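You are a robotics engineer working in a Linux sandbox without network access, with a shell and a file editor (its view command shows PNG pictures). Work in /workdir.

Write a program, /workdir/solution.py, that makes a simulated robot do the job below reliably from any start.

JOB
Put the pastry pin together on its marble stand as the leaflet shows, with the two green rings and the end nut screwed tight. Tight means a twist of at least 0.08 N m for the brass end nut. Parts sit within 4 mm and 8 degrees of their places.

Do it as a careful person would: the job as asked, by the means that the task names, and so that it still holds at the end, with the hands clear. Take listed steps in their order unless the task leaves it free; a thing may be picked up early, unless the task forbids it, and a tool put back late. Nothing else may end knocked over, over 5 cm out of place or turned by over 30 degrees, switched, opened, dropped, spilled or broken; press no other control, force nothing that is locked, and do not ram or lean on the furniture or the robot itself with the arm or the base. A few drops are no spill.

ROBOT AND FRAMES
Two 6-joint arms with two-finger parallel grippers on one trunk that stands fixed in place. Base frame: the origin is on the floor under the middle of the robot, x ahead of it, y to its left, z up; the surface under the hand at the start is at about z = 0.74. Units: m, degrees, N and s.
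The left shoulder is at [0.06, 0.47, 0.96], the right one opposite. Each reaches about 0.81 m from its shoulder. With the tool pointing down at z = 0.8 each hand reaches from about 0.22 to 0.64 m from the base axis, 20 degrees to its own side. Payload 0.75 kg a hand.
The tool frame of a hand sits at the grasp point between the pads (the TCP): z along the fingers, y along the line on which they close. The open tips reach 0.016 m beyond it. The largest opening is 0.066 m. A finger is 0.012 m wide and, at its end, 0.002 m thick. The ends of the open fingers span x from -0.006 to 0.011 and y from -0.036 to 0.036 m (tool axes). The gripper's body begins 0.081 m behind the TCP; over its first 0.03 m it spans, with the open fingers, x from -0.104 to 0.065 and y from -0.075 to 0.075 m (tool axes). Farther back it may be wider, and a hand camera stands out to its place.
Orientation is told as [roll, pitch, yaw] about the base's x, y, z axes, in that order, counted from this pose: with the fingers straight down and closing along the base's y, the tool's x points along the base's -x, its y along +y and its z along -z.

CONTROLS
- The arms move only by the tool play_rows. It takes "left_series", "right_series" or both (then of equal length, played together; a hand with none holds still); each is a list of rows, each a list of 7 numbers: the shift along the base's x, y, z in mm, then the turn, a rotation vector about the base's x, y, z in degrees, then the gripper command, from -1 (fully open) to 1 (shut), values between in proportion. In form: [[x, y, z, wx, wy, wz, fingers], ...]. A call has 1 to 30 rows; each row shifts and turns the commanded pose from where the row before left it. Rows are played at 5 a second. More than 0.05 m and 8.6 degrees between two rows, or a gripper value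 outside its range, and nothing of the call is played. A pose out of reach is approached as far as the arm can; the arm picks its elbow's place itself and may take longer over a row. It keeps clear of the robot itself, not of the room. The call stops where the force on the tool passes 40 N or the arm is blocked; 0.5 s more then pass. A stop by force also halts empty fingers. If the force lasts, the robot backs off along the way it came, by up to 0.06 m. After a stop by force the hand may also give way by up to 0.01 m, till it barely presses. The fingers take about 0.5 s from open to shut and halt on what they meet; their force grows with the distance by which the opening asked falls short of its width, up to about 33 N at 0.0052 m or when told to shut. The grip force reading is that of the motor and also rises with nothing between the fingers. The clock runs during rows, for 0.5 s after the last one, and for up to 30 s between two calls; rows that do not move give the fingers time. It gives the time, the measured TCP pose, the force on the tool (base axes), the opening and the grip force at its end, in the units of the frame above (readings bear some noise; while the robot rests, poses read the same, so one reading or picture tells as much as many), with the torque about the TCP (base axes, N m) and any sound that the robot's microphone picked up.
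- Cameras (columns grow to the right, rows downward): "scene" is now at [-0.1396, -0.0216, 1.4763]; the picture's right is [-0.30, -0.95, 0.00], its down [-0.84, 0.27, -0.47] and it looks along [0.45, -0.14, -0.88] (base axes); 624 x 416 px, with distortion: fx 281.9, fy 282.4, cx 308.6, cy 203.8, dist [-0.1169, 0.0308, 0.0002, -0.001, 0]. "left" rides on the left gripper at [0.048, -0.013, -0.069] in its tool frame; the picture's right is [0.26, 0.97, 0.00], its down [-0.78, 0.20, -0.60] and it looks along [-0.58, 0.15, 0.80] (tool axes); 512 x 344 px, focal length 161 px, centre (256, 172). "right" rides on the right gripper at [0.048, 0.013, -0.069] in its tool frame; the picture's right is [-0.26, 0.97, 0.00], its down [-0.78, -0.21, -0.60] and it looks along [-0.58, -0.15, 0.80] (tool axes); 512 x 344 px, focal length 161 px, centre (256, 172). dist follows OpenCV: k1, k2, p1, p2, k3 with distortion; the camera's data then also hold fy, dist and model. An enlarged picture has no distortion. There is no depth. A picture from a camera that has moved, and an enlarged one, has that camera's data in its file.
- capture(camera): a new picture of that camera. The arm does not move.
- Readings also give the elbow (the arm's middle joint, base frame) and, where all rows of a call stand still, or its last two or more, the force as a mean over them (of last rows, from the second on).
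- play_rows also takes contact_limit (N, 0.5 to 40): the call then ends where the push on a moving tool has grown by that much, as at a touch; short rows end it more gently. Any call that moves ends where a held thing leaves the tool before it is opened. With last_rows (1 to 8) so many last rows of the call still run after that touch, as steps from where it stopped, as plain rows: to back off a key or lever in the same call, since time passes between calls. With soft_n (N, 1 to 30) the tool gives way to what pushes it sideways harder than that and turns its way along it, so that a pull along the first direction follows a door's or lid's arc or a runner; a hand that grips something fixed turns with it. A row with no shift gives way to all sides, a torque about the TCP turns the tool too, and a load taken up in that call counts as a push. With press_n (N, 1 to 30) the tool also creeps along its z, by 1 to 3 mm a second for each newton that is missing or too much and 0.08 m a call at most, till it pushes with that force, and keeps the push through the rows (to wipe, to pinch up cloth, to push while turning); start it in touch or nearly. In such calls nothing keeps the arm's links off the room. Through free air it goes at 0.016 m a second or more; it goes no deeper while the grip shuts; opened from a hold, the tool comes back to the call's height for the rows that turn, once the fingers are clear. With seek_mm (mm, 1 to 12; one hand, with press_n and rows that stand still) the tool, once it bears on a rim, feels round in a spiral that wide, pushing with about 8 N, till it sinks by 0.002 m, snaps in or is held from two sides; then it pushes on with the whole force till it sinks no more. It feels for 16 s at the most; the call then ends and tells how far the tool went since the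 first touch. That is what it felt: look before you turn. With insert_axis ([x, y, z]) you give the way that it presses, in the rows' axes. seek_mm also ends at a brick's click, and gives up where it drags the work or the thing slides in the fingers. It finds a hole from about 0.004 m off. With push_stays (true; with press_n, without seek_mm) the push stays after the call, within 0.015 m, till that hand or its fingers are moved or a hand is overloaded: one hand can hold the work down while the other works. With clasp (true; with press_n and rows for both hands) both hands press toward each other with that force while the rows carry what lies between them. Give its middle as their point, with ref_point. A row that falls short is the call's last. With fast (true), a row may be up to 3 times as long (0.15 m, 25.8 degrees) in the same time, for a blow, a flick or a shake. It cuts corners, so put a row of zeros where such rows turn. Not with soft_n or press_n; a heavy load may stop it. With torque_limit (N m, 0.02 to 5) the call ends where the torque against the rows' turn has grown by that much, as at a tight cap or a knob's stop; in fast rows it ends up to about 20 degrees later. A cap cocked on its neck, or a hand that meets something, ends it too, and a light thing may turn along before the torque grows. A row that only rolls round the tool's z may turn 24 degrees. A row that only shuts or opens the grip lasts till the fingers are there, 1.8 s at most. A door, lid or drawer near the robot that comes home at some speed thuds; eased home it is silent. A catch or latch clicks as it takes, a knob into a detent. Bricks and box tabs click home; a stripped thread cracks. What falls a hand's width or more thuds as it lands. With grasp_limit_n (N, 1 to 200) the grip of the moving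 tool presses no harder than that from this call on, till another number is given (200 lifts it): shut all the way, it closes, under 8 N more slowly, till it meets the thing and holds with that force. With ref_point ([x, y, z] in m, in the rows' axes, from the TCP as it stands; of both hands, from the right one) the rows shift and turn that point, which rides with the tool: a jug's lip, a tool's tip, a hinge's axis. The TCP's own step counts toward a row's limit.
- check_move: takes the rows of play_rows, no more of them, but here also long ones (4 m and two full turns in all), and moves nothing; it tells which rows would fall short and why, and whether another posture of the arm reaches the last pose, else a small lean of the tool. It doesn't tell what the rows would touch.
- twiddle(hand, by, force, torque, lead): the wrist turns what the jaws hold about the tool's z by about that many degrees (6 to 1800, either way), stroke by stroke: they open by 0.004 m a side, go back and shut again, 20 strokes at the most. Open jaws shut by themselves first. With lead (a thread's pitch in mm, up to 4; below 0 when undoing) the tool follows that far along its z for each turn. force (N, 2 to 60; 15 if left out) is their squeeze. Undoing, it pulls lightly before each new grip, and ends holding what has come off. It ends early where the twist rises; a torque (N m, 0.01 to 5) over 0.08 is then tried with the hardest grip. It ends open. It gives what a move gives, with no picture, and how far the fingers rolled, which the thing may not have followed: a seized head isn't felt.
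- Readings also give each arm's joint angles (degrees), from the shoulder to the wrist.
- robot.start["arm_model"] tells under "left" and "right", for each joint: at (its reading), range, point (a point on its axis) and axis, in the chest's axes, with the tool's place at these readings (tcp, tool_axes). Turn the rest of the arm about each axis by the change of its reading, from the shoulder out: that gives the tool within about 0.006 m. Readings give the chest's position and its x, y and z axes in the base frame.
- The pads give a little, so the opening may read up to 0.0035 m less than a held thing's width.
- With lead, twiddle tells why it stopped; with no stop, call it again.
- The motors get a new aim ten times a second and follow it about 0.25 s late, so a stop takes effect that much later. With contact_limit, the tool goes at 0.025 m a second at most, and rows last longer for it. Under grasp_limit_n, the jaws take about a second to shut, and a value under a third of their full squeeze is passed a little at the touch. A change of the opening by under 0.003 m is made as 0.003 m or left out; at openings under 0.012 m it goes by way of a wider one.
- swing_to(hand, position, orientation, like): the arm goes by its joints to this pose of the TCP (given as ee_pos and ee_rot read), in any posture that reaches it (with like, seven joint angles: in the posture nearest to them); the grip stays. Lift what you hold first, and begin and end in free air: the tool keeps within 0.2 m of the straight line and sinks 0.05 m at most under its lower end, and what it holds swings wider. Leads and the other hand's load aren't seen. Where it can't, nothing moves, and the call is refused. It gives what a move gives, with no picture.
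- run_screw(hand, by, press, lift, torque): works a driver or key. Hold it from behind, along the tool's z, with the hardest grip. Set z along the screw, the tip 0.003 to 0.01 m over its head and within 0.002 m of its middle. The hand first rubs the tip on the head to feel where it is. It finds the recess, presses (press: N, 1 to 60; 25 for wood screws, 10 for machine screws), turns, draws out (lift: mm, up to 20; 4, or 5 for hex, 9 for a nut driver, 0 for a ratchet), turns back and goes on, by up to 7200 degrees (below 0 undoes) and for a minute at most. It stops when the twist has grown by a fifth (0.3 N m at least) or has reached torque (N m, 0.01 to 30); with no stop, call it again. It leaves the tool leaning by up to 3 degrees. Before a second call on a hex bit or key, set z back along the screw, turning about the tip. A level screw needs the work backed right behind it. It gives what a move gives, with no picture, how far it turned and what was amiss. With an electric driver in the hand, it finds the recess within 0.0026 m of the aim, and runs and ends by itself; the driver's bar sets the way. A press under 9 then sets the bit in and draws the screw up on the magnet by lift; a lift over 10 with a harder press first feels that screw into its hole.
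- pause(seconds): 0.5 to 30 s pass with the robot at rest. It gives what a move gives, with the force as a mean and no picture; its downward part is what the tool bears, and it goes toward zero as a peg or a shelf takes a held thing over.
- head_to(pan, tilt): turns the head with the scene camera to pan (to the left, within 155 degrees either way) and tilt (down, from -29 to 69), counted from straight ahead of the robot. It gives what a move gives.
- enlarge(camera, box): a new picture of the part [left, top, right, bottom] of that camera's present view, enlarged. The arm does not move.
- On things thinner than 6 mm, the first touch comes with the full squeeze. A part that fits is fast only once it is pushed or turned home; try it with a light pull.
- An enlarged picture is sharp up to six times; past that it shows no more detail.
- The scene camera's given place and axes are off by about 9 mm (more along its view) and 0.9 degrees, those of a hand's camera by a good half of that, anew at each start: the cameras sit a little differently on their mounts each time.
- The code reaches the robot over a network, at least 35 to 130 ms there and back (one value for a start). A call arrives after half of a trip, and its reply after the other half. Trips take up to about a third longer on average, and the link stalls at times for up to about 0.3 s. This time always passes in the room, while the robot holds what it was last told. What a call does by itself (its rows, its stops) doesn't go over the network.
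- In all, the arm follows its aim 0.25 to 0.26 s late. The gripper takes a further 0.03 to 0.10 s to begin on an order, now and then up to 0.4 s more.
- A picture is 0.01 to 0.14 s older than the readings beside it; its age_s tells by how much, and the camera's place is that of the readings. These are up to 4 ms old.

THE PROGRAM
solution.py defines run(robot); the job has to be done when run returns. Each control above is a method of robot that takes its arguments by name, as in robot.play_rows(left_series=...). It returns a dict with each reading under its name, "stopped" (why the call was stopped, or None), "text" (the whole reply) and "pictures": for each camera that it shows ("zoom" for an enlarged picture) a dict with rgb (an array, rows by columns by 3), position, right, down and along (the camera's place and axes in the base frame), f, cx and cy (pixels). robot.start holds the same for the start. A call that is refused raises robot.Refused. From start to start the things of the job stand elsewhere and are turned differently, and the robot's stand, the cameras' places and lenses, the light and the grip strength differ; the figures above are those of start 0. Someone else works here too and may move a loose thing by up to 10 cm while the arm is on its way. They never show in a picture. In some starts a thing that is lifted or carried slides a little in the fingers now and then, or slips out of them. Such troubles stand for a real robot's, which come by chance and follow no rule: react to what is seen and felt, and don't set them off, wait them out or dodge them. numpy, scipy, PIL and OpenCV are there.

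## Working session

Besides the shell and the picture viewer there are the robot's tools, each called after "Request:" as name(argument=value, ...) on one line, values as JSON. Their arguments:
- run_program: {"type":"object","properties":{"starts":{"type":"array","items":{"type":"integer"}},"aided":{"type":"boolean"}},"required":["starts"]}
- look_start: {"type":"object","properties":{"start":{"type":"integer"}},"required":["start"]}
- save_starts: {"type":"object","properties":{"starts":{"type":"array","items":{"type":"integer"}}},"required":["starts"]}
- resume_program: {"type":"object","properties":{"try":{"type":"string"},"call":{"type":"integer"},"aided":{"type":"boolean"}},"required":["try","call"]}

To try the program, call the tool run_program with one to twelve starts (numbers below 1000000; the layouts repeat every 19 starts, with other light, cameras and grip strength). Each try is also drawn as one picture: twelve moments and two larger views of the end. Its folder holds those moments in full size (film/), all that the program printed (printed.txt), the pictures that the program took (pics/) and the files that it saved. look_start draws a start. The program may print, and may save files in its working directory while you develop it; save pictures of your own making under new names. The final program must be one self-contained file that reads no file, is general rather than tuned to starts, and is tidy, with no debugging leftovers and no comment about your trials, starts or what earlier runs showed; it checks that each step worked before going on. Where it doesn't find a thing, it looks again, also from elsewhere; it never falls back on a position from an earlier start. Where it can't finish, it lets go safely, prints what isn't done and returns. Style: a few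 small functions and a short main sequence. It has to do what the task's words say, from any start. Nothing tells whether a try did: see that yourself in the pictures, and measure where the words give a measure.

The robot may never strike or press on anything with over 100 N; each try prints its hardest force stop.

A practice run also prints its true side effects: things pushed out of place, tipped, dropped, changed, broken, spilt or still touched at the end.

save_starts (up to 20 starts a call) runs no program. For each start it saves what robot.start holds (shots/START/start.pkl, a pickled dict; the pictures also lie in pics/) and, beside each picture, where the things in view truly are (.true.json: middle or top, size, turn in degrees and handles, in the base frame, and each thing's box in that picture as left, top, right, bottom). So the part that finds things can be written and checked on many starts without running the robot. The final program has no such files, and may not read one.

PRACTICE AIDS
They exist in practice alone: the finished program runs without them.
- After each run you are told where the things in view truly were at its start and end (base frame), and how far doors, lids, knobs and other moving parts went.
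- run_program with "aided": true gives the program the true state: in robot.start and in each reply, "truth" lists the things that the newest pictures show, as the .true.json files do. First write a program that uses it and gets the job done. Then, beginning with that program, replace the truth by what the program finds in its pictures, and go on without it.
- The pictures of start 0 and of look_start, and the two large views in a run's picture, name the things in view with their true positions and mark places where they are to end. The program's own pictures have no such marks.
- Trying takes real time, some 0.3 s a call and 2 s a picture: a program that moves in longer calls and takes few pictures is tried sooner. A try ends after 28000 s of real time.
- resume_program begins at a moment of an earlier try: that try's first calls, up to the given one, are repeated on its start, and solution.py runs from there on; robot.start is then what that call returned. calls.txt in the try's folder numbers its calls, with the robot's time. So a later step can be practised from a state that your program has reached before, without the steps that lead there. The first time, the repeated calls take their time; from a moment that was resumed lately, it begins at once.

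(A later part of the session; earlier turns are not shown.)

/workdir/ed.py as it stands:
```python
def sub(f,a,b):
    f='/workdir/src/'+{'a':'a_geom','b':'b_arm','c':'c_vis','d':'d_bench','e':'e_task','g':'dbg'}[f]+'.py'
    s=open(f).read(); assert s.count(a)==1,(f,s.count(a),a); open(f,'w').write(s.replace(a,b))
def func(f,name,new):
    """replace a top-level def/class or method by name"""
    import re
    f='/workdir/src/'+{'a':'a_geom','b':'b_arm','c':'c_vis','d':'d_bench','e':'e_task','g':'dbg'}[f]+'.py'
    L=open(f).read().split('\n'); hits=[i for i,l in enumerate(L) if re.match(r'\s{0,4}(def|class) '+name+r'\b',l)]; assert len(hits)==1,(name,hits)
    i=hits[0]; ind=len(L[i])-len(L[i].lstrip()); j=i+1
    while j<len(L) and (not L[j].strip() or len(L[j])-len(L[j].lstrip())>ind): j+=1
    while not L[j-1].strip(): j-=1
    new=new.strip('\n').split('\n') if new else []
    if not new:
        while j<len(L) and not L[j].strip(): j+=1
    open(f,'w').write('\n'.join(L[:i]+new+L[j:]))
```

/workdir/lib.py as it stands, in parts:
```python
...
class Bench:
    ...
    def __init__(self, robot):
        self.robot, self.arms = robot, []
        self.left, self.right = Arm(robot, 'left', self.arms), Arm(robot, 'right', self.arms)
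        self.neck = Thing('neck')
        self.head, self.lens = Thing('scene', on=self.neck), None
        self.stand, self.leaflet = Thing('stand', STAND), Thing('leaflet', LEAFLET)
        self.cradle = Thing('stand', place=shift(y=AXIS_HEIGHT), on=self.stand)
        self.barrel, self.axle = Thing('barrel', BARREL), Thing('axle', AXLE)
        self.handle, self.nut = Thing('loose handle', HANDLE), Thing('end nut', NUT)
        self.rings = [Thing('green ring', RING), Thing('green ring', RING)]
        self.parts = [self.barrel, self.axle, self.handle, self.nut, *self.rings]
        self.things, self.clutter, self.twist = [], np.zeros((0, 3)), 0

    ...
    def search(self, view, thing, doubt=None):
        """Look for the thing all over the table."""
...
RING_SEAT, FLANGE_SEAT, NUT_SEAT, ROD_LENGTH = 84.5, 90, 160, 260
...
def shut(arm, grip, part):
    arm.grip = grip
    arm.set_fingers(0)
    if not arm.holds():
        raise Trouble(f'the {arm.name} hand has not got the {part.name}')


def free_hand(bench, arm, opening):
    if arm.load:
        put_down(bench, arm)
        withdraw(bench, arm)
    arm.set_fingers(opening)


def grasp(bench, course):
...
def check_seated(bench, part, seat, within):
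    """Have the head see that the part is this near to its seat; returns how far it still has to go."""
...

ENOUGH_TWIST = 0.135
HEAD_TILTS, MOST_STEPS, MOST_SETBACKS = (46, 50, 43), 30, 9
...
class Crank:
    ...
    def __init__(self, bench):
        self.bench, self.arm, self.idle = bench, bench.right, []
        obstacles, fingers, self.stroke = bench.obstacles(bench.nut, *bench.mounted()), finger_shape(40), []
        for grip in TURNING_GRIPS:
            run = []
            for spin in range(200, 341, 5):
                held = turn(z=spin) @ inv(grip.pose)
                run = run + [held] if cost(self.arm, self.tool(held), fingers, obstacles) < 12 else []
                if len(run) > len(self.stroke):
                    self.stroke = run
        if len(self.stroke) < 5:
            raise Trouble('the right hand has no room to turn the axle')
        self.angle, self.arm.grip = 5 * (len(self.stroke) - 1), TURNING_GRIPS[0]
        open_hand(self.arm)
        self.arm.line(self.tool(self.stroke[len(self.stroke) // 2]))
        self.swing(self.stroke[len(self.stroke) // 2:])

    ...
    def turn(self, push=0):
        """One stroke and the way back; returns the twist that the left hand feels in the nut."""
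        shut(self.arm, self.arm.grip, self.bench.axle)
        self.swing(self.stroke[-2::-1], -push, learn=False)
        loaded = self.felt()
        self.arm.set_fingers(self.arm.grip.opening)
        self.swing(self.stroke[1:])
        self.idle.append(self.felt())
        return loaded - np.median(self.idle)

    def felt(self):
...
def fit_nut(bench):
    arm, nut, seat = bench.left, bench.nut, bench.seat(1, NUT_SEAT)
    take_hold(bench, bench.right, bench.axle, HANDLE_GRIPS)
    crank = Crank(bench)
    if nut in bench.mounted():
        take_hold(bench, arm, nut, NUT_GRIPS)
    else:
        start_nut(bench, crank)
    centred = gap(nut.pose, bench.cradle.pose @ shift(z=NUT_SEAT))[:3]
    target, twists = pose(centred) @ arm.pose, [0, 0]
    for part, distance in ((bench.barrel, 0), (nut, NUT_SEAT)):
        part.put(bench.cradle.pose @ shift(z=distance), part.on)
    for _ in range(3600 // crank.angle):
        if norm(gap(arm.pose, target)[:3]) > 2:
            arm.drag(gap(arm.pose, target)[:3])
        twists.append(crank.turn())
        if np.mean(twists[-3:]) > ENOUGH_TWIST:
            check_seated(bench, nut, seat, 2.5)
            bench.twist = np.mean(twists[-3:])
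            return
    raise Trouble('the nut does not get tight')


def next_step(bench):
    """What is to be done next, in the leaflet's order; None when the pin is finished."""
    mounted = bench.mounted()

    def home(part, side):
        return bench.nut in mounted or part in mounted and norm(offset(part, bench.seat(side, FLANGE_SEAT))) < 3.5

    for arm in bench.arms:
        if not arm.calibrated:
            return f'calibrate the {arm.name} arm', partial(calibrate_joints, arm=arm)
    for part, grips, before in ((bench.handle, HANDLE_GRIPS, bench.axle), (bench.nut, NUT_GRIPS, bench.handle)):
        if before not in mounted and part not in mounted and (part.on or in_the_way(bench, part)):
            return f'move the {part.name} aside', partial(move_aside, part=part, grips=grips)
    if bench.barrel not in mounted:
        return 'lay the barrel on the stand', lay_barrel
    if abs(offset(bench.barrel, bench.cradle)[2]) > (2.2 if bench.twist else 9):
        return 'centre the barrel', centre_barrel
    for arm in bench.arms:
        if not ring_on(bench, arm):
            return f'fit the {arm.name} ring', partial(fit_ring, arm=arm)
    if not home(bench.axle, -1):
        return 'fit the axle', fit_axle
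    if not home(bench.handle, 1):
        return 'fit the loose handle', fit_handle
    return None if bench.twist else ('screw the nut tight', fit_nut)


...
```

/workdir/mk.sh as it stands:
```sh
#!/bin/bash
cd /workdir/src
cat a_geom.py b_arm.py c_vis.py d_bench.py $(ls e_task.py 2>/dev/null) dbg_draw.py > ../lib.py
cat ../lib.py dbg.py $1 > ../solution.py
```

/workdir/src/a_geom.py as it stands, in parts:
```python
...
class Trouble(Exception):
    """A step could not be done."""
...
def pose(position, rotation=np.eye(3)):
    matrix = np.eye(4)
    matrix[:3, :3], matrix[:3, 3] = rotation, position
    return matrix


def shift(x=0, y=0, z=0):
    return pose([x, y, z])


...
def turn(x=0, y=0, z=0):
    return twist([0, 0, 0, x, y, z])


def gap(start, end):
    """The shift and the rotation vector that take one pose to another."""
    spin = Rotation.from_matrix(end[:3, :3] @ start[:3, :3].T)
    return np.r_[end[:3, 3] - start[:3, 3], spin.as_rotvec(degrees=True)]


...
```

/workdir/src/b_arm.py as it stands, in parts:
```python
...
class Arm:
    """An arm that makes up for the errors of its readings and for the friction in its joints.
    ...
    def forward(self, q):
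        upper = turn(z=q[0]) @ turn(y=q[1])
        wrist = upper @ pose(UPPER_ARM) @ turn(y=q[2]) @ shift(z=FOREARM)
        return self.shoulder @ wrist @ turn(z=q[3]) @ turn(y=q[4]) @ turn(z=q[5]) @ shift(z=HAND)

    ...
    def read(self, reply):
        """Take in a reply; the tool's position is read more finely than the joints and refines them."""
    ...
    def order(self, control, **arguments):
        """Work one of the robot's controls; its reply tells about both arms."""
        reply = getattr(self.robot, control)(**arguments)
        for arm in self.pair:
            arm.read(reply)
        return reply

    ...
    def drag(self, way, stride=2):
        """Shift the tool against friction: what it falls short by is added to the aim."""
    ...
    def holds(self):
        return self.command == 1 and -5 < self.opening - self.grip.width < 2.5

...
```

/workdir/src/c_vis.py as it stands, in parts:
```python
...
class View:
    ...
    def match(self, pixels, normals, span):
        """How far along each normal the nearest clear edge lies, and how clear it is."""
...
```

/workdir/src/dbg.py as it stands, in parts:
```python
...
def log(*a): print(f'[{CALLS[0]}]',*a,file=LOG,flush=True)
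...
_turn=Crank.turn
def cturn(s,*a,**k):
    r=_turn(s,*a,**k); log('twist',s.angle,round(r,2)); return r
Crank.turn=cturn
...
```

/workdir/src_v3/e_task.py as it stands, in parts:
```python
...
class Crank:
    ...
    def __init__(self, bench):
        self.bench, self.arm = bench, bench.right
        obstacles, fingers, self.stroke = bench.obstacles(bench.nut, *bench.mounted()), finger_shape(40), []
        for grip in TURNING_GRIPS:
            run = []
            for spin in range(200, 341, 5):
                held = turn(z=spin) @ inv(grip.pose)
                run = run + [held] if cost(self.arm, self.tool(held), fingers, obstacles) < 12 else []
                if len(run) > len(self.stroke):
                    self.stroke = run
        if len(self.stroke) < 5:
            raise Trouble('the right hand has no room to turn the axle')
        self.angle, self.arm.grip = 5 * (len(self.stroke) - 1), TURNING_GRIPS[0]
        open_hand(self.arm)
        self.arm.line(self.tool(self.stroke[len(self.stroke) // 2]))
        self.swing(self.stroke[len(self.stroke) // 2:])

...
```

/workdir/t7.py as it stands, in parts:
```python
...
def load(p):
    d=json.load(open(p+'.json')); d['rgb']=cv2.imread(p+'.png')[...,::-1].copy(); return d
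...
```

```bash
cd /workdir; grep -E "twist|DRAG|TROUB" runs/049_start23/log.txt | sed -n '/^\[55[0-9]/,$p' | sed 's/twist [0-9]* //; s/ @.*//' | tr '\n' ' ' | cut -c1-1800; echo; for s in 51 31 33 34 35 36 37; do grep -E "twist|DRAG" runs/049_start$s/log.txt | sed -n '/twist/,$p' | awk '/DRAG/{printf "D "} /twist/{a=$3; printf "%d ", $4*100} END{print "angle",a}'; done; cat an4.py | head -30
```

```text
[552] DRAG left [  0.9 -16.8   1.3] [  2.6 -18.9   0.5] [556] -0.01 [558] DRAG left [-2.   1.8  0.4] [-1.8  2.8 -0.3] [562] 0.09 [566] 0.06 [570] 0.03 [574] 0.03 [578] 0.07 [582] 0.04 [586] 0.02 [590] 0.05 [594] -0.0 [598] 0.09 [602] 0.1 [606] 0.01 [610] 0.01 [614] 0.04 [618] 0.03 [622] 0.04 [626] 0.03 [630] 0.03 [634] 0.07 [638] 0.08 [642] 0.05 [646] 0.04 [650] 0.04 [654] 0.04 [658] 0.2 [661] DRAG left [-2.5 -0.7 -5.4] [-4.8 -4.1 -3.1] [665] -0.04 [670] DRAG left [ 2.6  6.5 -6.1] [ 1.   4.2 -4.4] [671] TROUBLE the right hand has not got the axle [718] DRAG left [ 0.6 -1.7  1.4] [ 2.9 -1.1  1.8] [722] 0.17 [726] 0.17 [730] 0.03 [734] 0.11 [738] 0.09 [742] 0.11 [746] 0.14 [750] 0.12 [754] 0.17 [785] DRAG right [0.  3.3 0. ] [ 0.4  2.9 -0. ] 

0 0 3 4 1 1 5 3 1 D 4 D 5 3 3 3 1 1 -3 6 4 -3 1 0 -2 5 3 6 4 3 2 2 9 0 3 -6 8 3 9 8 6 28 angle 55
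5 3 3 3 3 D 1 1 1 -1 -2 1 4 2 6 2 7 4 1 4 -2 1 7 2 8 8 18 21 angle 85
-8 D 7 D -2 0 8 5 0 3 6 4 3 5 2 7 0 1 4 5 5 2 6 5 0 4 0 1 6 8 15 27 angle 75
-3 -1 -2 3 7 1 1 1 D 2 D 3 -4 -1 2 -4 3 -4 1 6 1 3 -1 0 1 4 1 2 2 2 1 -4 -1 1 4 4 5 8 27 24 angle 60
4 0 -3 4 4 6 D 4 D 4 D 4 -7 3 3 10 8 7 7 2 10 9 6 9 6 9 6 D 11 7 D 0 D 3 11 28 angle 75
4 3 0 0 1 11 3 9 D -3 D -13 D 1 2 5 6 1 4 3 5 9 3 3 1 1 1 4 8 -1 1 7 7 3 5 5 3 7 6 23 24 angle 60
10 4 -1 1 -3 -3 -3 D 0 0 4 0 2 2 -1 D -4 -2 3 -1 2 -2 3 1 0 0 3 0 5 3 3 2 1 18 23 angle 70
import re,sys,ast,numpy as np
from scipy.spatial.transform import Rotation as R
d=sys.argv[1]; yaw=float(sys.argv[2]); cx,cy=float(sys.argv[3]),float(sys.argv[4])
L=open(d+'/raw.txt').read().split('\n'); C={}
for i,l in enumerate(L):
    m=re.match(r'(\d+) (\w+) ',l)
    if m:
        r={}
        for f in L[i+1].split(' | '):
            if ': ' in f:
                k,v=f.strip().split(': ',1)
                try: r[k]=np.array(ast.literal_eval(v))
                except Exception: pass
        C[int(m.group(1))]=r
ax=np.array([np.cos(np.radians(yaw)),np.sin(np.radians(yaw)),0]); o=np.array([cx,cy,0.79])
def tq(r,s): return (r[s+'_torque']+np.cross(r[s+'_ee_pos']-o,r[s+'_ft_force']))@ax
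def rot(r,s): return R.from_euler('xyz',r[s+'_ee_rot'],degrees=True)
first=None
for l in open(d+'/log.txt'):
    m=re.match(r'\[(\d+)\] twist \d+ (\S+)',l)
    if m:
        n=int(m.group(1)); s,e,op,b=[C[n-3+k] for k in range(4)]
        first=first or e
        print(n,m.group(2),'Lt shut/end/open/back',*[f'{tq(x,"left"):5.2f}' for x in (s,e,op,b)],'| Rt',*[f'{x["right_torque"]@ax:5.2f}' for x in (e,op)],'| Lrot',*[f'{(rot(x,"left")*rot(s,"left").inv()).as_rotvec(degrees=True)@ax:4.1f}' for x in (e,op,b)],'| Rrot',*[f'{(rot(x,"right")*rot(first,"right").inv()).as_rotvec(degrees=True)@ax:4.1f}' for x in (e,op)],'w',e['left_gripper_width'],e['right_gripper_width'])
```

```bash
cd /workdir; f(){ python3 an4.py runs/$1 $2 $3 $4 | tail -n $5 | cut -c1-130; echo; }; f 049_start23 90 0.529 -0.12 15; f 049_start35 88 0.509 0.004 7; f 049_start51 99 0.568 -0.006 5; f 048_start29 91 0.479 0.08 5;  f 048_start28 94 0.514 -0.008 5; f 049_start31 93 0.468 -0.023 5
```

```text
642 0.05 Lt shut/end/open/back  0.01  0.06 -0.02  0.02 | Rt -0.27 -0.19 | Lrot -0.1 -0.1 -0.1 | Rrot -5.4 -4.8 w 0.0249 0.024
646 0.04 Lt shut/end/open/back  0.03  0.05  0.02  0.02 | Rt -0.22 -0.14 | Lrot  0.1  0.1  0.1 | Rrot -5.3 -4.8 w 0.0249 0.024
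650 0.04 Lt shut/end/open/back  0.01  0.05 -0.00 -0.01 | Rt -0.23 -0.15 | Lrot -0.1 -0.1 -0.1 | Rrot -5.5 -4.9 w 0.0249 0.024
654 0.04 Lt shut/end/open/back -0.02  0.04  0.00 -0.01 | Rt -0.23 -0.13 | Lrot  0.1  0.1  0.1 | Rrot -5.3 -5.2 w 0.0249 0.024
658 0.2 Lt shut/end/open/back  0.03  0.19 -0.02 -0.01 | Rt -0.39 -0.13 | Lrot  0.3  0.1  0.1 | Rrot -5.6 -4.8 w 0.0241 0.024
665 -0.04 Lt shut/end/open/back -0.24 -0.06 -0.05 -0.07 | Rt -0.20 -0.06 | Lrot -0.1 -0.2 -0.2 | Rrot -5.6 -5.6 w 0.0 0.0204
722 0.17 Lt shut/end/open/back -0.08  0.18  0.02  0.02 | Rt -0.50  0.04 | Lrot  0.3  0.3  0.3 | Rrot -0.2 -0.1 w 0.0251 0.024
726 0.17 Lt shut/end/open/back  0.09  0.20  0.03  0.04 | Rt -0.50  0.04 | Lrot  0.1  0.1  0.1 | Rrot -0.2 -0.2 w 0.0251 0.024
730 0.03 Lt shut/end/open/back  0.08  0.09  0.06  0.05 | Rt -0.32  0.09 | Lrot  0.1  0.1  0.1 | Rrot  0.2 -0.0 w 0.0251 0.0223
734 0.11 Lt shut/end/open/back  0.08  0.20  0.13  0.09 | Rt -0.47 -0.11 | Lrot  0.1  0.0  0.0 | Rrot -0.3 -0.1 w 0.0251 0.021
738 0.09 Lt shut/end/open/back  0.11  0.19  0.14  0.10 | Rt -0.43 -0.08 | Lrot  0.1  0.1  0.1 | Rrot  0.1  0.2 w 0.0251 0.0239
742 0.11 Lt shut/end/open/back  0.14  0.21  0.11  0.13 | Rt -0.48 -0.19 | Lrot  0.1  0.1  0.0 | Rrot -0.2  0.3 w 0.0251 0.0239
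746 0.14 Lt shut/end/open/back  0.13  0.24  0.14  0.10 | Rt -0.48  0.03 | Lrot  0.1  0.1 -0.0 | Rrot -0.0  0.2 w 0.0251 0.0238
750 0.12 Lt shut/end/open/back  0.05  0.23  0.11  0.08 | Rt -0.43 -0.13 | Lrot  0.1  0.1  0.0 | Rrot -0.4 -0.2 w 0.0251 0.0238
754 0.17 Lt shut/end/open/back  0.02  0.26  0.15  0.13 | Rt -0.47 -0.18 | Lrot  0.2  0.2  0.1 | Rrot -0.4  0.2 w 0.0251 0.024

462 0.06 Lt shut/end/open/back  0.05  0.03 -0.01 -0.02 | Rt -0.24  0.04 | Lrot  0.0  0.0  0.0 | Rrot -0.1  0.9 w 0.0252 0.0241
469 0.11 Lt shut/end/open/back  0.04  0.09  0.04 -0.01 | Rt -0.20 -0.17 | Lrot  0.1  0.1  0.0 | Rrot -0.0  0.8 w 0.0252 0.0241
473 0.07 Lt shut/end/open/back -0.00  0.04 -0.01 -0.01 | Rt -0.21 -0.05 | Lrot -0.1 -0.1 -0.1 | Rrot -0.0  0.8 w 0.0252 0.0238
479 -0.0 Lt shut/end/open/back -0.03 -0.02 -0.03  0.02 | Rt -0.18  0.02 | Lrot -0.0 -0.0 -0.1 | Rrot  0.2  0.3 w 0.0252 0.0241
485 0.03 Lt shut/end/open/back -0.03  0.01 -0.00  0.00 | Rt -0.17 -0.09 | Lrot  0.0 -0.0 -0.0 | Rrot  0.3  0.4 w 0.0252 0.0241
489 0.11 Lt shut/end/open/back  0.01  0.09  0.03  0.01 | Rt -0.34 -0.10 | Lrot  0.0  0.0 -0.1 | Rrot  0.1  0.5 w 0.0252 0.0238
493 0.28 Lt shut/end/open/back  0.01  0.26  0.02  0.09 | Rt -0.37 -0.00 | Lrot  0.2  0.2  0.2 | Rrot  0.2  0.5 w 0.0252 0.0238

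491 0.03 Lt shut/end/open/back  0.07  0.02 -0.01 -0.02 | Rt  0.05 -0.10 | Lrot  0.0  0.0  0.0 | Rrot  0.6  0.9 w 0.0248 0.0241
495 0.09 Lt shut/end/open/back  0.03  0.09  0.00  0.02 | Rt -0.16  0.05 | Lrot  0.0  0.0  0.0 | Rrot  0.5  0.8 w 0.0248 0.0238
499 0.08 Lt shut/end/open/back  0.01  0.07 -0.01 -0.02 | Rt -0.12 -0.10 | Lrot  0.0  0.0  0.0 | Rrot  0.4  0.5 w 0.0248 0.0238
503 0.06 Lt shut/end/open/back -0.02  0.05 -0.01 -0.02 | Rt -0.20 -0.08 | Lrot  0.0  0.0  0.0 | Rrot  0.5  0.9 w 0.0248 0.0238
507 0.29 Lt shut/end/open/back  0.05  0.28  0.06  0.06 | Rt -0.50  0.11 | Lrot  0.2  0.2  0.2 | Rrot  0.4  0.6 w 0.0248 0.0238

527 -0.06 Lt shut/end/open/back -0.02 -0.03  0.00  0.01 | Rt -0.23  0.02 | Lrot  0.0  0.0  0.0 | Rrot  0.1  0.0 w 0.0258 0.024
531 0.0 Lt shut/end/open/back -0.02  0.03  0.02 -0.03 | Rt -0.21  0.06 | Lrot -0.0 -0.0  0.0 | Rrot  0.1 -0.1 w 0.0258 0.024
535 0.07 Lt shut/end/open/back  0.02  0.10  0.04  0.07 | Rt -0.38 -0.09 | Lrot  0.2  0.2  0.1 | Rrot -0.2 -0.3 w 0.0262 0.0239
539 0.14 Lt shut/end/open/back  0.05  0.18  0.05  0.04 | Rt -0.38  0.06 | Lrot  0.1  0.0  0.0 | Rrot  0.2 -0.1 w 0.0251 0.024
543 0.2 Lt shut/end/open/back  0.17  0.23  0.09  0.13 | Rt -0.48 -0.02 | Lrot  0.1  0.1  0.1 | Rrot -0.3 -0.4 w 0.0251 0.024

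487 -0.0 Lt shut/end/open/back  0.02 -0.02  0.00 -0.04 | Rt -0.15 -0.08 | Lrot -0.0 -0.0 -0.0 | Rrot  0.6  0.7 w 0.0249 0.0237
491 0.02 Lt shut/end/open/back  0.03 -0.00 -0.03 -0.01 | Rt -0.17 -0.08 | Lrot  0.0  0.0  0.0 | Rrot  0.8  0.8 w 0.0249 0.0237
495 0.11 Lt shut/end/open/back -0.04  0.09 -0.02 -0.00 | Rt -0.24 -0.14 | Lrot  0.0  0.0  0.0 | Rrot  0.6  0.6 w 0.0249 0.0234
499 0.22 Lt shut/end/open/back  0.04  0.21  0.08  0.06 | Rt -0.46 -0.02 | Lrot  0.3  0.2  0.2 | Rrot  0.3  0.9 w 0.0249 0.0237
503 0.24 Lt shut/end/open/back  0.08  0.24  0.05  0.05 | Rt -0.45  0.08 | Lrot  0.2  0.1 -0.0 | Rrot  0.8  0.6 w 0.0249 0.0207

465 0.02 Lt shut/end/open/back  0.03  0.04  0.01  0.03 | Rt -0.17 -0.12 | Lrot  0.0  0.0  0.0 | Rrot -0.6  0.4 w 0.0248 0.024
469 0.08 Lt shut/end/open/back  0.09  0.10  0.02 -0.02 | Rt -0.14 -0.10 | Lrot -0.0 -0.0 -0.1 | Rrot -0.5  0.5 w 0.0248 0.024
473 0.08 Lt shut/end/open/back  0.05  0.09  0.01  0.02 | Rt -0.26 -0.18 | Lrot  0.0  0.0  0.0 | Rrot -0.7  0.2 w 0.0248 0.024
477 0.18 Lt shut/end/open/back  0.07  0.19  0.07  0.10 | Rt -0.33 -0.10 | Lrot  0.2  0.2  0.2 | Rrot -0.3  0.4 w 0.025 0.024
481 0.21 Lt shut/end/open/back  0.20  0.22  0.09  0.12 | Rt -0.39  0.02 | Lrot  0.1  0.1  0.1 | Rrot  0.0 -0.1 w 0.025 0.024
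```

```bash
cd /workdir; cat > an5.py <<'E'
import re,sys,ast,glob,numpy as np
for d in sorted(glob.glob('runs/049_start*')+glob.glob('runs/048_start[123][089]')):
    T=[l for l in open(d+'/log.txt') if 'TRUE [' in l]
    if not T: continue
    m=re.search(r'TRUE \[(\S+), (\S+), \S+\] (\S+)',T[-1]); cx,cy,yaw=map(float,m.groups())
    L=open(d+'/raw.txt').read().split('\n'); C={}
    for i,l in enumerate(L):
        m=re.match(r'(\d+) (\w+) ',l)
        if m:
            r={}
            for f in L[i+1].split(' | '):
                if ': ' in f:
                    k,v=f.strip().split(': ',1)
                    try: r[k]=np.array(ast.literal_eval(v))
                    except Exception: pass
            C[int(m.group(1))]=r
    ax=np.array([np.cos(np.radians(yaw)),np.sin(np.radians(yaw)),0]); o=np.array([cx,cy,0.79])
    tq=lambda r,s:(r[s+'_torque']+np.cross(r[s+'_ee_pos']-o,r[s+'_ft_force']))@ax
    A=[]
    for l in open(d+'/log.txt'):
        m=re.match(r'\[(\d+)\] twist \d+ (\S+)',l)
        if m:
            n=int(m.group(1)); s,e,op,b=[C[n-3+k] for k in range(4)]
            A.append([tq(e,'left'),tq(b,'left'),-tq(e,'right'),-tq(b,'right')])
    A=np.array(A); k=12 if '23' in d[-2:] else 3; F=A[:-k]; f=lambda x:f'{x.mean():5.2f}±{x.std():.2f}'
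    S=A[:,0]-np.median(A[:,1])+A[:,2]
    print(d[-2:],'L',f(F[:,0]),'Lb',f(F[:,1]),'R',f(F[:,2]),'Rb',f(F[:,3]),'S',f(S[:-k]),'max',S[:-k].max().round(2),'last',S[-k:].round(2),'R',A[-3:,2].round(2))
E
python3 an5.py
```

```text
19 L  0.04±0.03 Lb  0.03±0.03 R  0.30±0.03 Rb -0.18±0.01 S  0.31±0.04 max 0.4 last [0.64 0.65 0.61] R [0.48 0.43 0.47]
28 L  0.04±0.03 Lb  0.00±0.02 R  0.27±0.05 Rb -0.16±0.06 S  0.30±0.06 max 0.45 last [0.39 0.75 0.74] R [0.3  0.53 0.5 ]
29 L  0.05±0.03 Lb  0.03±0.03 R  0.29±0.07 Rb -0.19±0.02 S  0.30±0.08 max 0.41 last [0.54 0.61 0.78] R [0.48 0.46 0.59]
30 L  0.02±0.02 Lb  0.02±0.02 R  0.29±0.04 Rb -0.20±0.05 S  0.29±0.04 max 0.35 last [0.23 0.62 0.8 ] R [0.25 0.46 0.51]
23 L  0.03±0.04 Lb -0.01±0.03 R  0.31±0.06 Rb -0.19±0.02 S  0.33±0.08 max 0.43 last [0.39 0.73 0.23 0.75 0.76 0.42 0.67 0.68 0.74 0.76 0.72 0.79] R [0.52 0.49 0.53]
31 L  0.05±0.03 Lb  0.02±0.03 R  0.25±0.03 Rb -0.21±0.02 S  0.28±0.04 max 0.35 last [0.39 0.56 0.64] R [0.32 0.39 0.44]
33 L  0.02±0.03 Lb -0.02±0.03 R  0.33±0.05 Rb -0.19±0.03 S  0.37±0.05 max 0.44 last [0.42 0.78 0.9 ] R [0.34 0.63 0.62]
34 L  0.02±0.03 Lb  0.00±0.02 R  0.28±0.03 Rb -0.19±0.04 S  0.30±0.03 max 0.39 last [0.48 0.87 0.82] R [0.41 0.6  0.59]
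35 L  0.04±0.04 Lb -0.02±0.04 R  0.27±0.02 Rb -0.20±0.02 S  0.32±0.04 max 0.38 last [0.23 0.49 0.69] R [0.21 0.39 0.43]
36 L  0.03±0.04 Lb  0.00±0.03 R  0.29±0.05 Rb -0.17±0.16 S  0.32±0.06 max 0.43 last [0.4  0.84 0.83] R [0.35 0.61 0.59]
37 L  0.04±0.03 Lb  0.01±0.04 R  0.37±0.03 Rb -0.13±0.02 S  0.39±0.04 max 0.46 last [0.36 0.66 0.78] R [0.36 0.49 0.55]
51 L  0.04±0.03 Lb -0.00±0.02 R  0.26±0.12 Rb -0.16±0.02 S  0.30±0.14 max 0.45 last [0.34 0.4  0.93] R [0.26 0.35 0.65]
```

```bash
cd /workdir; cp -r src src_v5; cat > e_tmp.py <<'E'
from ed import *
sub('e',"self.bench, self.arm, self.idle = bench, bench.right, []","self.bench, self.arm = bench, bench.right")
func('e','felt','''
    def felt(self, arm):
        """The torque about the pin's axis that the hand feels against the turning."""
        axis = self.bench.cradle.pose
        lever = np.cross((arm.pose - axis)[:3, 3] / 1000, arm.reply[arm.name + '_ft_force'])
        return (arm.reply[arm.name + '_torque'] + lever) @ axis[:3, 2] * arm.side
''')
sub('e','''        """One stroke and the way back; returns the twist that the left hand feels in the nut."""''','''        """One stroke and the way back; the torque that both hands feel at its end is noted."""''')
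sub('e','''        loaded = self.felt()
''','''        self.bench.torques.append(np.mean([self.felt(arm) for arm in self.bench.arms]))
''')
sub('e','''        self.idle.append(self.felt())
        return loaded - np.median(self.idle)
''','')
sub('d',"self.things, self.clutter, self.twist = [], np.zeros((0, 3)), 0","self.things, self.clutter, self.torques, self.twist = [], np.zeros((0, 3)), [], 0")
sub('e','''    centred = gap(nut.pose, bench.cradle.pose @ shift(z=NUT_SEAT))[:3]
    target, twists = pose(centred) @ arm.pose, [0, 0]
''','''    centred = pose(gap(nut.pose, bench.cradle.pose @ shift(z=NUT_SEAT))[:3]) @ arm.pose
''')
sub('e','''        if norm(gap(arm.pose, target)[:3]) > 2:
            arm.drag(gap(arm.pose, target)[:3])
        twists.append(crank.turn())
        if np.mean(twists[-3:]) > ENOUGH_TWIST:
            check_seated(bench, nut, seat, 2.5)
            bench.twist = np.mean(twists[-3:])
            return
''','''        if not arm.holds():
            raise Trouble('the nut has slipped from the fingers')
        if norm(gap(arm.pose, centred)[:3]) > 2:
            arm.drag(gap(arm.pose, centred)[:3])
        crank.turn()
        twists = bench.torques[-2:] - np.median(bench.torques)
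        if twists.mean() > ENOUGH_TWIST:
            check_seated(bench, nut, seat, 2.5)
            bench.twist = twists.max()
            return
''')
sub('e',"ENOUGH_TWIST = 0.135","ENOUGH_TWIST = 0.11")
sub('e',"(2.2 if bench.twist else 9)","(1.7 if bench.twist else 9)")
sub('g',"r=_turn(s,*a,**k); log('twist',s.angle,round(r,2)); return r","_turn(s,*a,**k); log('twist',s.angle,round(s.bench.torques[-1]-np.median(s.bench.torques),2))")
E
python3 e_tmp.py; ./mk.sh x_0.py; grep -h "TROUBLE" runs/0{39,45,48,49}*/log.txt | sed 's/^\[[0-9]*\] TROUBLE //; s/ < run.*//' | cut -c1-150 | sort | uniq -c | sort -rn | head -40; grep -l "hand_over" runs/04*/log.txt; grep -h SOUND runs/0[34]*/log.txt | cut -c1-170 | sed 's/^\[[0-9]*\] //' | sort | uniq -c | sort -rn | head
```

```text
     10 the left hand cannot see the stand @ calibrate_joints < get_ready
      9 the left camera does not show the fingers @ calibrate_camera < get_ready
      8 the stand is not found @ find < refresh < get_ready
      8 a ring has slid off its seat @ fit_ring
      6 the barrel is not where it was @ grasp < pick < fetch < lay_barrel
      4 the left hand cannot reach the barrel @ at < at < grasp < pick < fetch < lay_barrel
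      3 the right arm was stopped: out of reach @ play < follow < swing < turn < cturn < fit_nut
      3 the right arm was stopped: out of reach @ play < follow < swing < __init__ < fit_nut
      3 the green ring is not where it was @ grasp < pick < fit_ring
      3 the green ring has not gone onto its seat @ check_seated < check_seated < fit_ring
      2 the rod does not find the bore @ find_bore < insert_axle < fit_axle
      1 the thread has not taken @ start_nut < fit_nut
      1 the right hand has not got the axle @ shut < turn < cturn < fit_nut
      1 the right hand cannot follow the turn @ swing < turn < cturn < start_nut < fit_nut
      1 the right arm was stopped: out of reach @ play < follow < travel < line_up < back_up_barrel < fit_ring
      1 the right arm was stopped: out of reach @ play < follow < travel < go_home < withdraw < hands_home
      1 the right arm was stopped: out of reach @ play < follow < swing < turn < cturn < start_nut
      1 the loose handle is not seen in line with its seat @ check_seated < check_seated < fit_handle
      1 the left hand does not see the stand @ see_pin < line_up < fit_handle
      1 the left arm was stopped: stopped in row 10 (left hand): the held thing left the tool; the commanded pose is now the measured one @ play < follow < tr
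      1 the left arm was stopped: out of reach @ play < relax < hands_home
      1 the head does not see the stand @ inspect < check_seated < check_seated < insert_axle < fit_axle
      1 the green ring is not seen in line with its seat @ distance_left < distance_left < fit_ring
      1 the green ring is not seen in line with its seat @ distance_left < distance_left < check_seated < fit_ring
      1 the green ring is not found @ find < refresh
      1 the axle has not gone onto its seat @ check_seated < check_seated < insert_axle < fit_axle
      1 the axle does not go home @ push_home < fit_axle
      3 SOUND ['heard: thud']
```

```bash
cd /workdir; cat > src/x_drop.py <<'E'
DROPPED=[]; _follow=Arm.follow; SETS=[('barrel','end nut'),('axle','green ring'),('loose handle','green ring','end nut')]
PICK={}
def follow(s,path,learn=True):
    key=round(s.robot.start['left_ee_pos'][0]*1e4) if not PICK else PICK['k']; PICK['k']=key
    if s.load and s.load.name in SETS[key%3] and s.load.name not in DROPPED and sys._getframe(1).f_code.co_name=='travel':
        DROPPED.append(s.load.name); _follow(s,path[:max(1,int(len(path)*(0.2+0.1*(key//3%7))))],False)
        log('STEP DROP',s.load.name,s.load.pose[:3,3].round())
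        for g in (-1.0,1.0): s.order('play_rows',**{s.name+'_series':[[0]*6+[g]]*3})
        s.sent,s.aim_known=s.forward(s.joints),False
        raise Trouble('dropped on purpose')
    _follow(s,path,learn)
Arm.follow=follow
E
./mk.sh x_drop.py; python3 - <<'E'
import pickle
for s in range(100,139):
    k=round(pickle.load(open(f'/workdir/shots/{s}/start.pkl','rb'))['left_ee_pos'][0]*1e4); print(s,s%19,k%3,k//3%7,end=' | ')
E
```

```text
100 5 1 3 | 101 6 1 4 | 102 7 1 0 | 103 8 2 1 | 104 9 2 4 | 105 10 1 0 | 106 11 2 0 | 107 12 1 4 | 108 13 0 2 | 109 14 1 3 | 110 15 0 2 | 111 16 0 3 | 112 17 0 1 | 113 18 1 3 | 114 0 2 2 | 115 1 0 3 | 116 2 2 3 | 117 3 1 3 | 118 4 0 0 | 119 5 1 3 | 120 6 0 4 | 121 7 1 3 | 122 8 0 5 | 123 9 0 4 | 124 10 2 2 | 125 11 0 6 | 126 12 1 1 | 127 13 1 5 | 128 14 1 3 | 129 15 1 0 | 130 16 2 1 | 131 17 0 0 | 132 18 2 5 | 133 0 0 1 | 134 1 2 3 | 135 2 1 0 | 136 3 1 5 | 137 4 0 0 | 138 5 0 3 | 
```

Request:
run_program(starts=[110,122,100,127,103,116], aided=true)

```text
start 110: the program ran to its end; ended at 1097 s after 625 calls; force stops 0; side effects: none; picture: runs/050_start110/film.png
truly, at the start (base frame, m): marble pin stand middle [0.511, 0.069, 0.762], turned -88.0 degrees; pin barrel middle [0.426, 0.111, 0.781], turned -179.0 degrees; green gauge ring middle [0.46, -0.1, 0.744], turned -82.0 degrees; green gauge ring middle [0.351, -0.168, 0.744], turned 116.0 degrees; handled axle middle [0.359, 0.06, 0.766], turned 87.0 degrees; loose pin handle middle [0.456, 0.267, 0.775], turned 141.0 degrees; brass end nut middle [0.37, 0.279, 0.749], turned -41.0 degrees; tamarind ball middle [0.44, 0.367, 0.755], turned -97.0 degrees; orange gauge ring middle [0.525, -0.195, 0.744], turned -90.0 degrees; orange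 gauge ring middle [0.525, 0.265, 0.744], turned -90.0 degrees; coconut tart middle [0.525, 0.367, 0.751], turned -90.0 degrees; notched rest middle [0.397, 0.061, 0.754], turned -89.0 degrees; coconut tart middle [0.44, 0.443, 0.751], turned -97.0 degrees; coconut drop middle [0.525, 0.443, 0.754], turned -90.0 degrees; pink coconut square middle [0.61, 0.367, 0.754], turned -83.0 degrees; pink coconut square middle [0.61, 0.443, 0.754], turned -83.0 degrees
truly, at the end (base frame, m): marble pin stand middle [0.513, 0.069, 0.762], turned -88.0 degrees; pin barrel middle [0.513, 0.069, 0.79], turned -178.0 degrees; green gauge ring middle [0.51, 0.154, 0.789], turned -178.0 degrees; green gauge ring middle [0.516, -0.016, 0.789], turned -178.0 degrees; handled axle middle [0.513, 0.074, 0.789], turned -178.0 degrees; loose pin handle middle [0.508, 0.195, 0.788], turned 2.0 degrees; brass end nut middle [0.485, 0.289, 0.753], turned 110.0 degrees; coconut tart middle [0.44, 0.443, 0.751], turned -97.0 degrees; short divider middle [0.352, 0.625, 0.759], turned -90.0 degrees; short divider middle [0.381, 0.625, 0.759], turned -90.0 degrees; tamarind ball middle [0.44, 0.367, 0.755], turned -97.0 degrees; short divider middle [0.41, 0.625, 0.759], turned -90.0 degrees; long divider middle [0.439, 0.625, 0.759], turned -90.0 degrees; divider rack middle [0.41, 0.625, 0.747], turned -90.0 degrees; long divider middle [0.468, 0.625, 0.759], turned -90.0 degrees; coconut drop middle [0.525, 0.443, 0.754], turned -90.0 degrees
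While trying to lay the barrel on the stand: dropped on purpose.
While trying to screw the nut tight: dropped on purpose.
While trying to screw the nut tight: the left hand cannot reach the end nut.
While trying to screw the nut tight: the left hand cannot reach the end nut.
While trying to screw the nut tight: the left hand cannot reach the end nut.
While trying to screw the nut tight: the left hand cannot reach the end nut.
While trying to screw the nut tight: the left hand cannot reach the end nut.
While trying to screw the nut tight: the left hand cannot reach the end nut.
While trying to screw the nut tight: the left hand cannot reach the end nut.
Not done: screw the nut tight, and the steps after it.

start 122: the program ran to its end; ended at 561 s after 275 calls; force stops 0; side effects: pin ring1 on the floor; picture: runs/050_start122/film.png
truly, at the start (base frame, m): marble pin stand middle [0.458, -0.037, 0.762], turned -75.0 degrees; pin barrel middle [0.363, 0.006, 0.781], turned 178.0 degrees; green gauge ring middle [0.448, 0.096, 0.744], turned 131.0 degrees; green gauge ring middle [0.377, -0.261, 0.744], turned -125.0 degrees; handled axle middle [0.293, -0.04, 0.766], turned 83.0 degrees; loose pin handle middle [0.369, 0.222, 0.775], turned 52.0 degrees; brass end nut middle [0.295, 0.281, 0.749], turned -131.0 degrees; notched rest middle [0.331, -0.042, 0.754], turned -93.0 degrees; tamarind ball middle [0.39, 0.317, 0.755], turned -97.0 degrees; orange gauge ring middle [0.475, 0.215, 0.744], turned -90.0 degrees; orange gauge ring middle [0.475, -0.245, 0.744], turned -90.0 degrees; coconut tart middle [0.475, 0.317, 0.751], turned -90.0 degrees; coconut tart middle [0.39, 0.393, 0.751], turned -97.0 degrees; pastry pin leaflet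 middle [0.648, -0.034, 0.873], turned -83.0 degrees; coconut drop middle [0.475, 0.393, 0.754], turned -90.0 degrees; pink coconut square middle [0.56, 0.317, 0.754], turned -83.0 degrees
truly, at the end (base frame, m): marble pin stand middle [0.467, -0.037, 0.762], turned -56.0 degrees; pin barrel middle [0.487, -0.066, 0.79], turned 34.0 degrees; green gauge ring middle [0.377, 0.024, 0.748], turned 60.0 degrees; green gauge ring middle [0.339, -0.459, 0.004], turned 164.0 degrees; handled axle middle [0.292, -0.04, 0.766], turned 0.0 degrees; loose pin handle middle [0.284, 0.379, 0.775], turned 167.0 degrees; brass end nut middle [0.295, 0.281, 0.749], turned -131.0 degrees; short divider middle [0.302, 0.575, 0.759], turned -90.0 degrees; short divider middle [0.331, 0.575, 0.759], turned -90.0 degrees; short divider middle [0.36, 0.575, 0.759], turned -90.0 degrees; coconut tart middle [0.39, 0.393, 0.751], turned -97.0 degrees; long divider middle [0.389, 0.575, 0.759], turned -90.0 degrees; divider rack middle [0.36, 0.575, 0.747], turned -90.0 degrees; long divider middle [0.418, 0.575, 0.759], turned -90.0 degrees; tamarind ball middle [0.39, 0.317, 0.755], turned -97.0 degrees; coconut drop middle [0.475, 0.393, 0.754], turned -90.0 degrees
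While trying to lay the barrel on the stand: dropped on purpose.
While trying to lay the barrel on the stand: the right arm was stopped: stopped in row 8 (right hand): the held thing left the tool; the commanded pose is now the measured one.
While trying to fit the right ring: the green ring has not gone onto its seat.
While trying to fit the right ring: the right arm was stopped: stopped in row 6 (right hand): the held thing left the tool; the commanded pose is now the measured one.
While trying to fit the right ring: the green ring is not where it was.
While trying to fit the right ring: the green ring is not where it was.
While trying to fit the right ring: the green ring is not found.
While trying to fit the right ring: the green ring is not found.
While trying to fit the right ring: the green ring is not found.
Not done: fit the right ring, and the steps after it.

start 100: the program ran to its end; ended at 422 s after 190 calls; force stops 0; side effects: none; picture: runs/050_start100/film.png
truly, at the start (base frame, m): marble pin stand middle [0.468, 0.091, 0.762], turned -95.0 degrees; pin barrel middle [0.372, 0.109, 0.781], turned -176.0 degrees; green gauge ring middle [0.485, -0.054, 0.744], turned -105.0 degrees; green gauge ring middle [0.326, -0.17, 0.744], turned 179.0 degrees; handled axle middle [0.307, 0.056, 0.766], turned 89.0 degrees; loose pin handle middle [0.312, 0.263, 0.775], turned 17.0 degrees; brass end nut middle [0.487, 0.245, 0.749], turned -21.0 degrees; orange gauge ring middle [0.475, -0.145, 0.744], turned -90.0 degrees; notched rest middle [0.345, 0.058, 0.754], turned -87.0 degrees; pastry pin leaflet middle [0.649, 0.046, 0.873], turned -87.0 degrees; orange gauge ring middle [0.475, 0.315, 0.744], turned -90.0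 degrees; tamarind ball middle [0.39, 0.417, 0.755], turned -97.0 degrees; coconut tart middle [0.475, 0.417, 0.751], turned -90.0 degrees
truly, at the end (base frame, m): marble pin stand middle [0.468, 0.091, 0.762], turned -95.0 degrees; pin barrel middle [0.467, 0.091, 0.79], turned -5.0 degrees; green gauge ring middle [0.402, -0.051, 0.744], turned -105.0 degrees; handled axle middle [0.306, 0.055, 0.766], turned 22.0 degrees; loose pin handle middle [0.312, 0.263, 0.775], turned 17.0 degrees; brass end nut middle [0.366, 0.324, 0.749], turned -161.0 degrees; coconut tart middle [0.39, 0.493, 0.751], turned -97.0 degrees; tamarind ball middle [0.39, 0.417, 0.755], turned -97.0 degrees; coconut drop middle [0.475, 0.493, 0.754], turned -90.0 degrees; coconut tart middle [0.475, 0.417, 0.751], turned -90.0 degrees; short divider middle [0.302, 0.675, 0.759], turned -90.0 degrees; short divider middle [0.331, 0.675, 0.759], turned -90.0 degrees; short divider middle [0.36, 0.675, 0.759], turned -90.0 degrees; long divider middle [0.389, 0.675, 0.759], turned -90.0 degrees; divider rack middle [0.36, 0.675, 0.747], turned -90.0 degrees; long divider middle [0.418, 0.675, 0.759], turned -90.0 degrees
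While trying to fit the left ring: dropped on purpose.
While trying to fit the left ring: the green ring is not where it was.
While trying to fit the left ring: the green ring is not found.
While trying to fit the left ring: the green ring is not found.
While trying to fit the left ring: the green ring is not found.
While trying to fit the left ring: the green ring is not found.
While trying to fit the left ring: the green ring is not where it was.
While trying to fit the left ring: the green ring is not found.
While trying to fit the left ring: the green ring is not found.
Not done: fit the left ring, and the steps after it.

start 127: the program ran to its end; ended at 531 s after 267 calls; force stops 1, the hardest at 40 N; side effects: none; picture: runs/050_start127/film.png
truly, at the start (base frame, m): marble pin stand middle [0.568, -0.005, 0.762], turned 99.0 degrees; pin barrel middle [0.466, 0.035, 0.781], turned -179.0 degrees; green gauge ring middle [0.542, 0.11, 0.744], turned 89.0 degrees; green gauge ring middle [0.486, -0.217, 0.744], turned -167.0 degrees; handled axle middle [0.399, -0.017, 0.766], turned 87.0 degrees; loose pin handle middle [0.452, 0.235, 0.775], turned -152.0 degrees; brass end nut middle [0.362, 0.23, 0.749], turned 49.0 degrees; tamarind ball middle [0.49, 0.367, 0.755], turned -97.0 degrees; notched rest middle [0.437, -0.016, 0.754], turned -89.0 degrees; orange gauge ring middle [0.575, 0.265, 0.744], turned -90.0 degrees; coconut tart middle [0.49, 0.443, 0.751], turned -97.0 degrees; coconut tart middle [0.575, 0.367, 0.751], turned -90.0 degrees; orange gauge ring middle [0.575, -0.195, 0.744], turned -90.0 degrees; coconut drop middle [0.575, 0.443, 0.754], turned -90.0 degrees; pink coconut square middle [0.66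, 0.367, 0.754], turned -83.0 degrees
truly, at the end (base frame, m): marble pin stand middle [0.581, -0.01, 0.762], turned 85.0 degrees; pin barrel middle [0.568, -0.021, 0.799], turned 34.0 degrees; green gauge ring middle [0.593, 0.085, 0.744], turned -103.0 degrees; green gauge ring middle [0.486, -0.217, 0.744], turned -167.0 degrees; handled axle middle [0.42, -0.029, 0.766], turned 106.0 degrees; loose pin handle middle [0.404, 0.391, 0.775], turned 177.0 degrees; brass end nut middle [0.362, 0.23, 0.749], turned 49.0 degrees; short divider middle [0.402, 0.625, 0.759], turned -90.0 degrees; coconut tart middle [0.49, 0.443, 0.751], turned -97.0 degrees; short divider middle [0.431, 0.625, 0.759], turned -90.0 degrees; tamarind ball middle [0.49, 0.367, 0.755], turned -97.0 degrees; short divider middle [0.46, 0.625, 0.759], turned -90.0 degrees; divider rack middle [0.46, 0.625, 0.747], turned -90.0 degrees; long divider middle [0.489, 0.625, 0.759], turned -90.0 degrees; long divider middle [0.518, 0.625, 0.759], turned -90.0 degrees; coconut drop middle [0.575, 0.443, 0.754], turned -90.0 degrees
While trying to fit the left ring: dropped on purpose.
While trying to fit the left ring: the left arm was stopped: stopped in row 30 (left hand): the held thing left the tool; the commanded pose is now the measured one.
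While trying to fit the left ring: the left arm was stopped: stopped in row 7 (left hand): the force on the tool passed its limit at 40 N (the readings are from after the stop); the commanded pose is now the measured one.
While trying to fit the left ring: the green ring is not where it was.
While trying to fit the left ring: the left hand has not got the green ring.
While trying to fit the left ring: the left arm was stopped: stopped in row 19 (left hand): the held thing left the tool; the commanded pose is now the measured one.
While trying to lay the barrel on the stand: the barrel is not where it was.
While trying to lay the barrel on the stand: the barrel is not where it was.
While trying to lay the barrel on the stand: the barrel is not where it was.
Not done: lay the barrel on the stand, and the steps after it.

start 103: the program ran to its end; ended at 966 s after 504 calls; force stops 0; side effects: pin nut on the floor; picture: runs/050_start103/film.png
truly, at the start (base frame, m): marble pin stand middle [0.458, -0.037, 0.762], turned -75.0 degrees; pin barrel middle [0.363, 0.006, 0.781], turned 178.0 degrees; green gauge ring middle [0.448, 0.096, 0.744], turned 131.0 degrees; green gauge ring middle [0.377, -0.261, 0.744], turned -125.0 degrees; handled axle middle [0.293, -0.04, 0.766], turned 83.0 degrees; loose pin handle middle [0.369, 0.222, 0.775], turned 52.0 degrees; brass end nut middle [0.295, 0.281, 0.749], turned -131.0 degrees; notched rest middle [0.331, -0.042, 0.754], turned -93.0 degrees; orange gauge ring middle [0.475, 0.215, 0.744], turned -90.0 degrees; tamarind ball middle [0.39, 0.317, 0.755], turned -97.0 degrees; coconut tart middle [0.475, 0.317, 0.751], turned -90.0 degrees; coconut tart middle [0.39, 0.393, 0.751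], turned -97.0 degrees; coconut drop middle [0.475, 0.393, 0.754], turned -90.0 degrees; pink coconut square middle [0.56, 0.317, 0.754], turned -83.0 degrees; orange gauge ring middle [0.475, -0.245, 0.744], turned -90.0 degrees; pastry pin leaflet middle [0.648, -0.034, 0.873], turned -83.0 degrees
truly, at the end (base frame, m): 
While trying to move the loose handle aside: dropped on purpose.
While trying to fit the left ring: dropped on purpose.
While trying to screw the nut tight: dropped on purpose.
While trying to screw the nut tight: the end nut is not where it was.
While trying to screw the nut tight: the end nut is not found.
While trying to screw the nut tight: the end nut is not found.
While trying to screw the nut tight: the end nut is not where it was.
While trying to screw the nut tight: the end nut is not found.
While trying to screw the nut tight: the left hand has not got the end nut.
Not done: screw the nut tight, and the steps after it.

start 116: the program ran to its end; ended at 776 s after 391 calls; force stops 0; side effects: pin handle on the floor; picture: runs/050_start116/film.png
truly, at the start (base frame, m): marble pin stand middle [0.457, -0.104, 0.762], turned -94.0 degrees; pin barrel middle [0.375, -0.084, 0.781], turned 179.0 degrees; green gauge ring middle [0.46, -0.235, 0.744], turned 11.0 degrees; green gauge ring middle [0.309, -0.351, 0.744], turned 93.0 degrees; handled axle middle [0.305, -0.132, 0.766], turned 84.0 degrees; loose pin handle middle [0.385, 0.137, 0.775], turned 126.0 degrees; brass end nut middle [0.467, 0.003, 0.749], turned -133.0 degrees; notched rest middle [0.343, -0.133, 0.754], turned -92.0 degrees; orange gauge ring middle [0.475, 0.115, 0.744], turned -90.0 degrees; orange gauge ring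 middle [0.475, -0.345, 0.744], turned -90.0 degrees; tamarind ball middle [0.39, 0.217, 0.755], turned -97.0 degrees; coconut tart middle [0.475, 0.217, 0.751], turned -90.0 degrees; pastry pin leaflet middle [0.623, -0.112, 0.873], turned -90.0 degrees; coconut tart middle [0.39, 0.293, 0.751], turned -97.0 degrees; pink coconut square middle [0.56, 0.217, 0.754], turned -83.0 degrees; coconut drop middle [0.475, 0.293, 0.754], turned -90.0 degrees
truly, at the end (base frame, m): marble pin stand middle [0.458, -0.104, 0.762], turned -94.0 degrees; pin barrel middle [0.458, -0.105, 0.79], turned -4.0 degrees; green gauge ring middle [0.451, -0.19, 0.79], turned 176.0 degrees; green gauge ring middle [0.464, -0.019, 0.79], turned -2.0 degrees; handled axle middle [0.458, -0.1, 0.789], turned -4.0 degrees; loose pin handle middle [0.729, -0.375, 0.035], turned -123.0 degrees; brass end nut middle [0.382, 0.13, 0.749], turned -9.0 degrees; short divider middle [0.302, 0.475, 0.759], turned -90.0 degrees; short divider middle [0.331, 0.475, 0.759], turned -90.0 degrees; short divider middle [0.36, 0.475, 0.759], turned -90.0 degrees; long divider middle [0.389, 0.475, 0.759], turned -90.0 degrees; divider rack middle [0.36, 0.475, 0.747], turned -90.0 degrees; long divider middle [0.418, 0.475, 0.759], turned -90.0 degrees; coconut tart middle [0.39, 0.293, 0.751], turned -97.0 degrees; pink coconut square middle [0.39, 0.657, 0.754], turned -97.0 degrees; orange gauge ring middle [0.475, -0.345, 0.744], turned -90.0 degrees
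While trying to move the loose handle aside: dropped on purpose.
While trying to move the loose handle aside: the left hand cannot reach the loose handle.
While trying to move the loose handle aside: the left hand cannot reach the loose handle.
While trying to move the end nut aside: dropped on purpose.
While trying to move the loose handle aside: the left hand cannot reach the loose handle.
While trying to move the loose handle aside: the left hand cannot reach the loose handle.
While trying to move the loose handle aside: the left hand cannot reach the loose handle.
While trying to fit the left ring: dropped on purpose.
While trying to fit the loose handle: the loose handle is not where it was.
Not done: fit the loose handle, and the steps after it.
```

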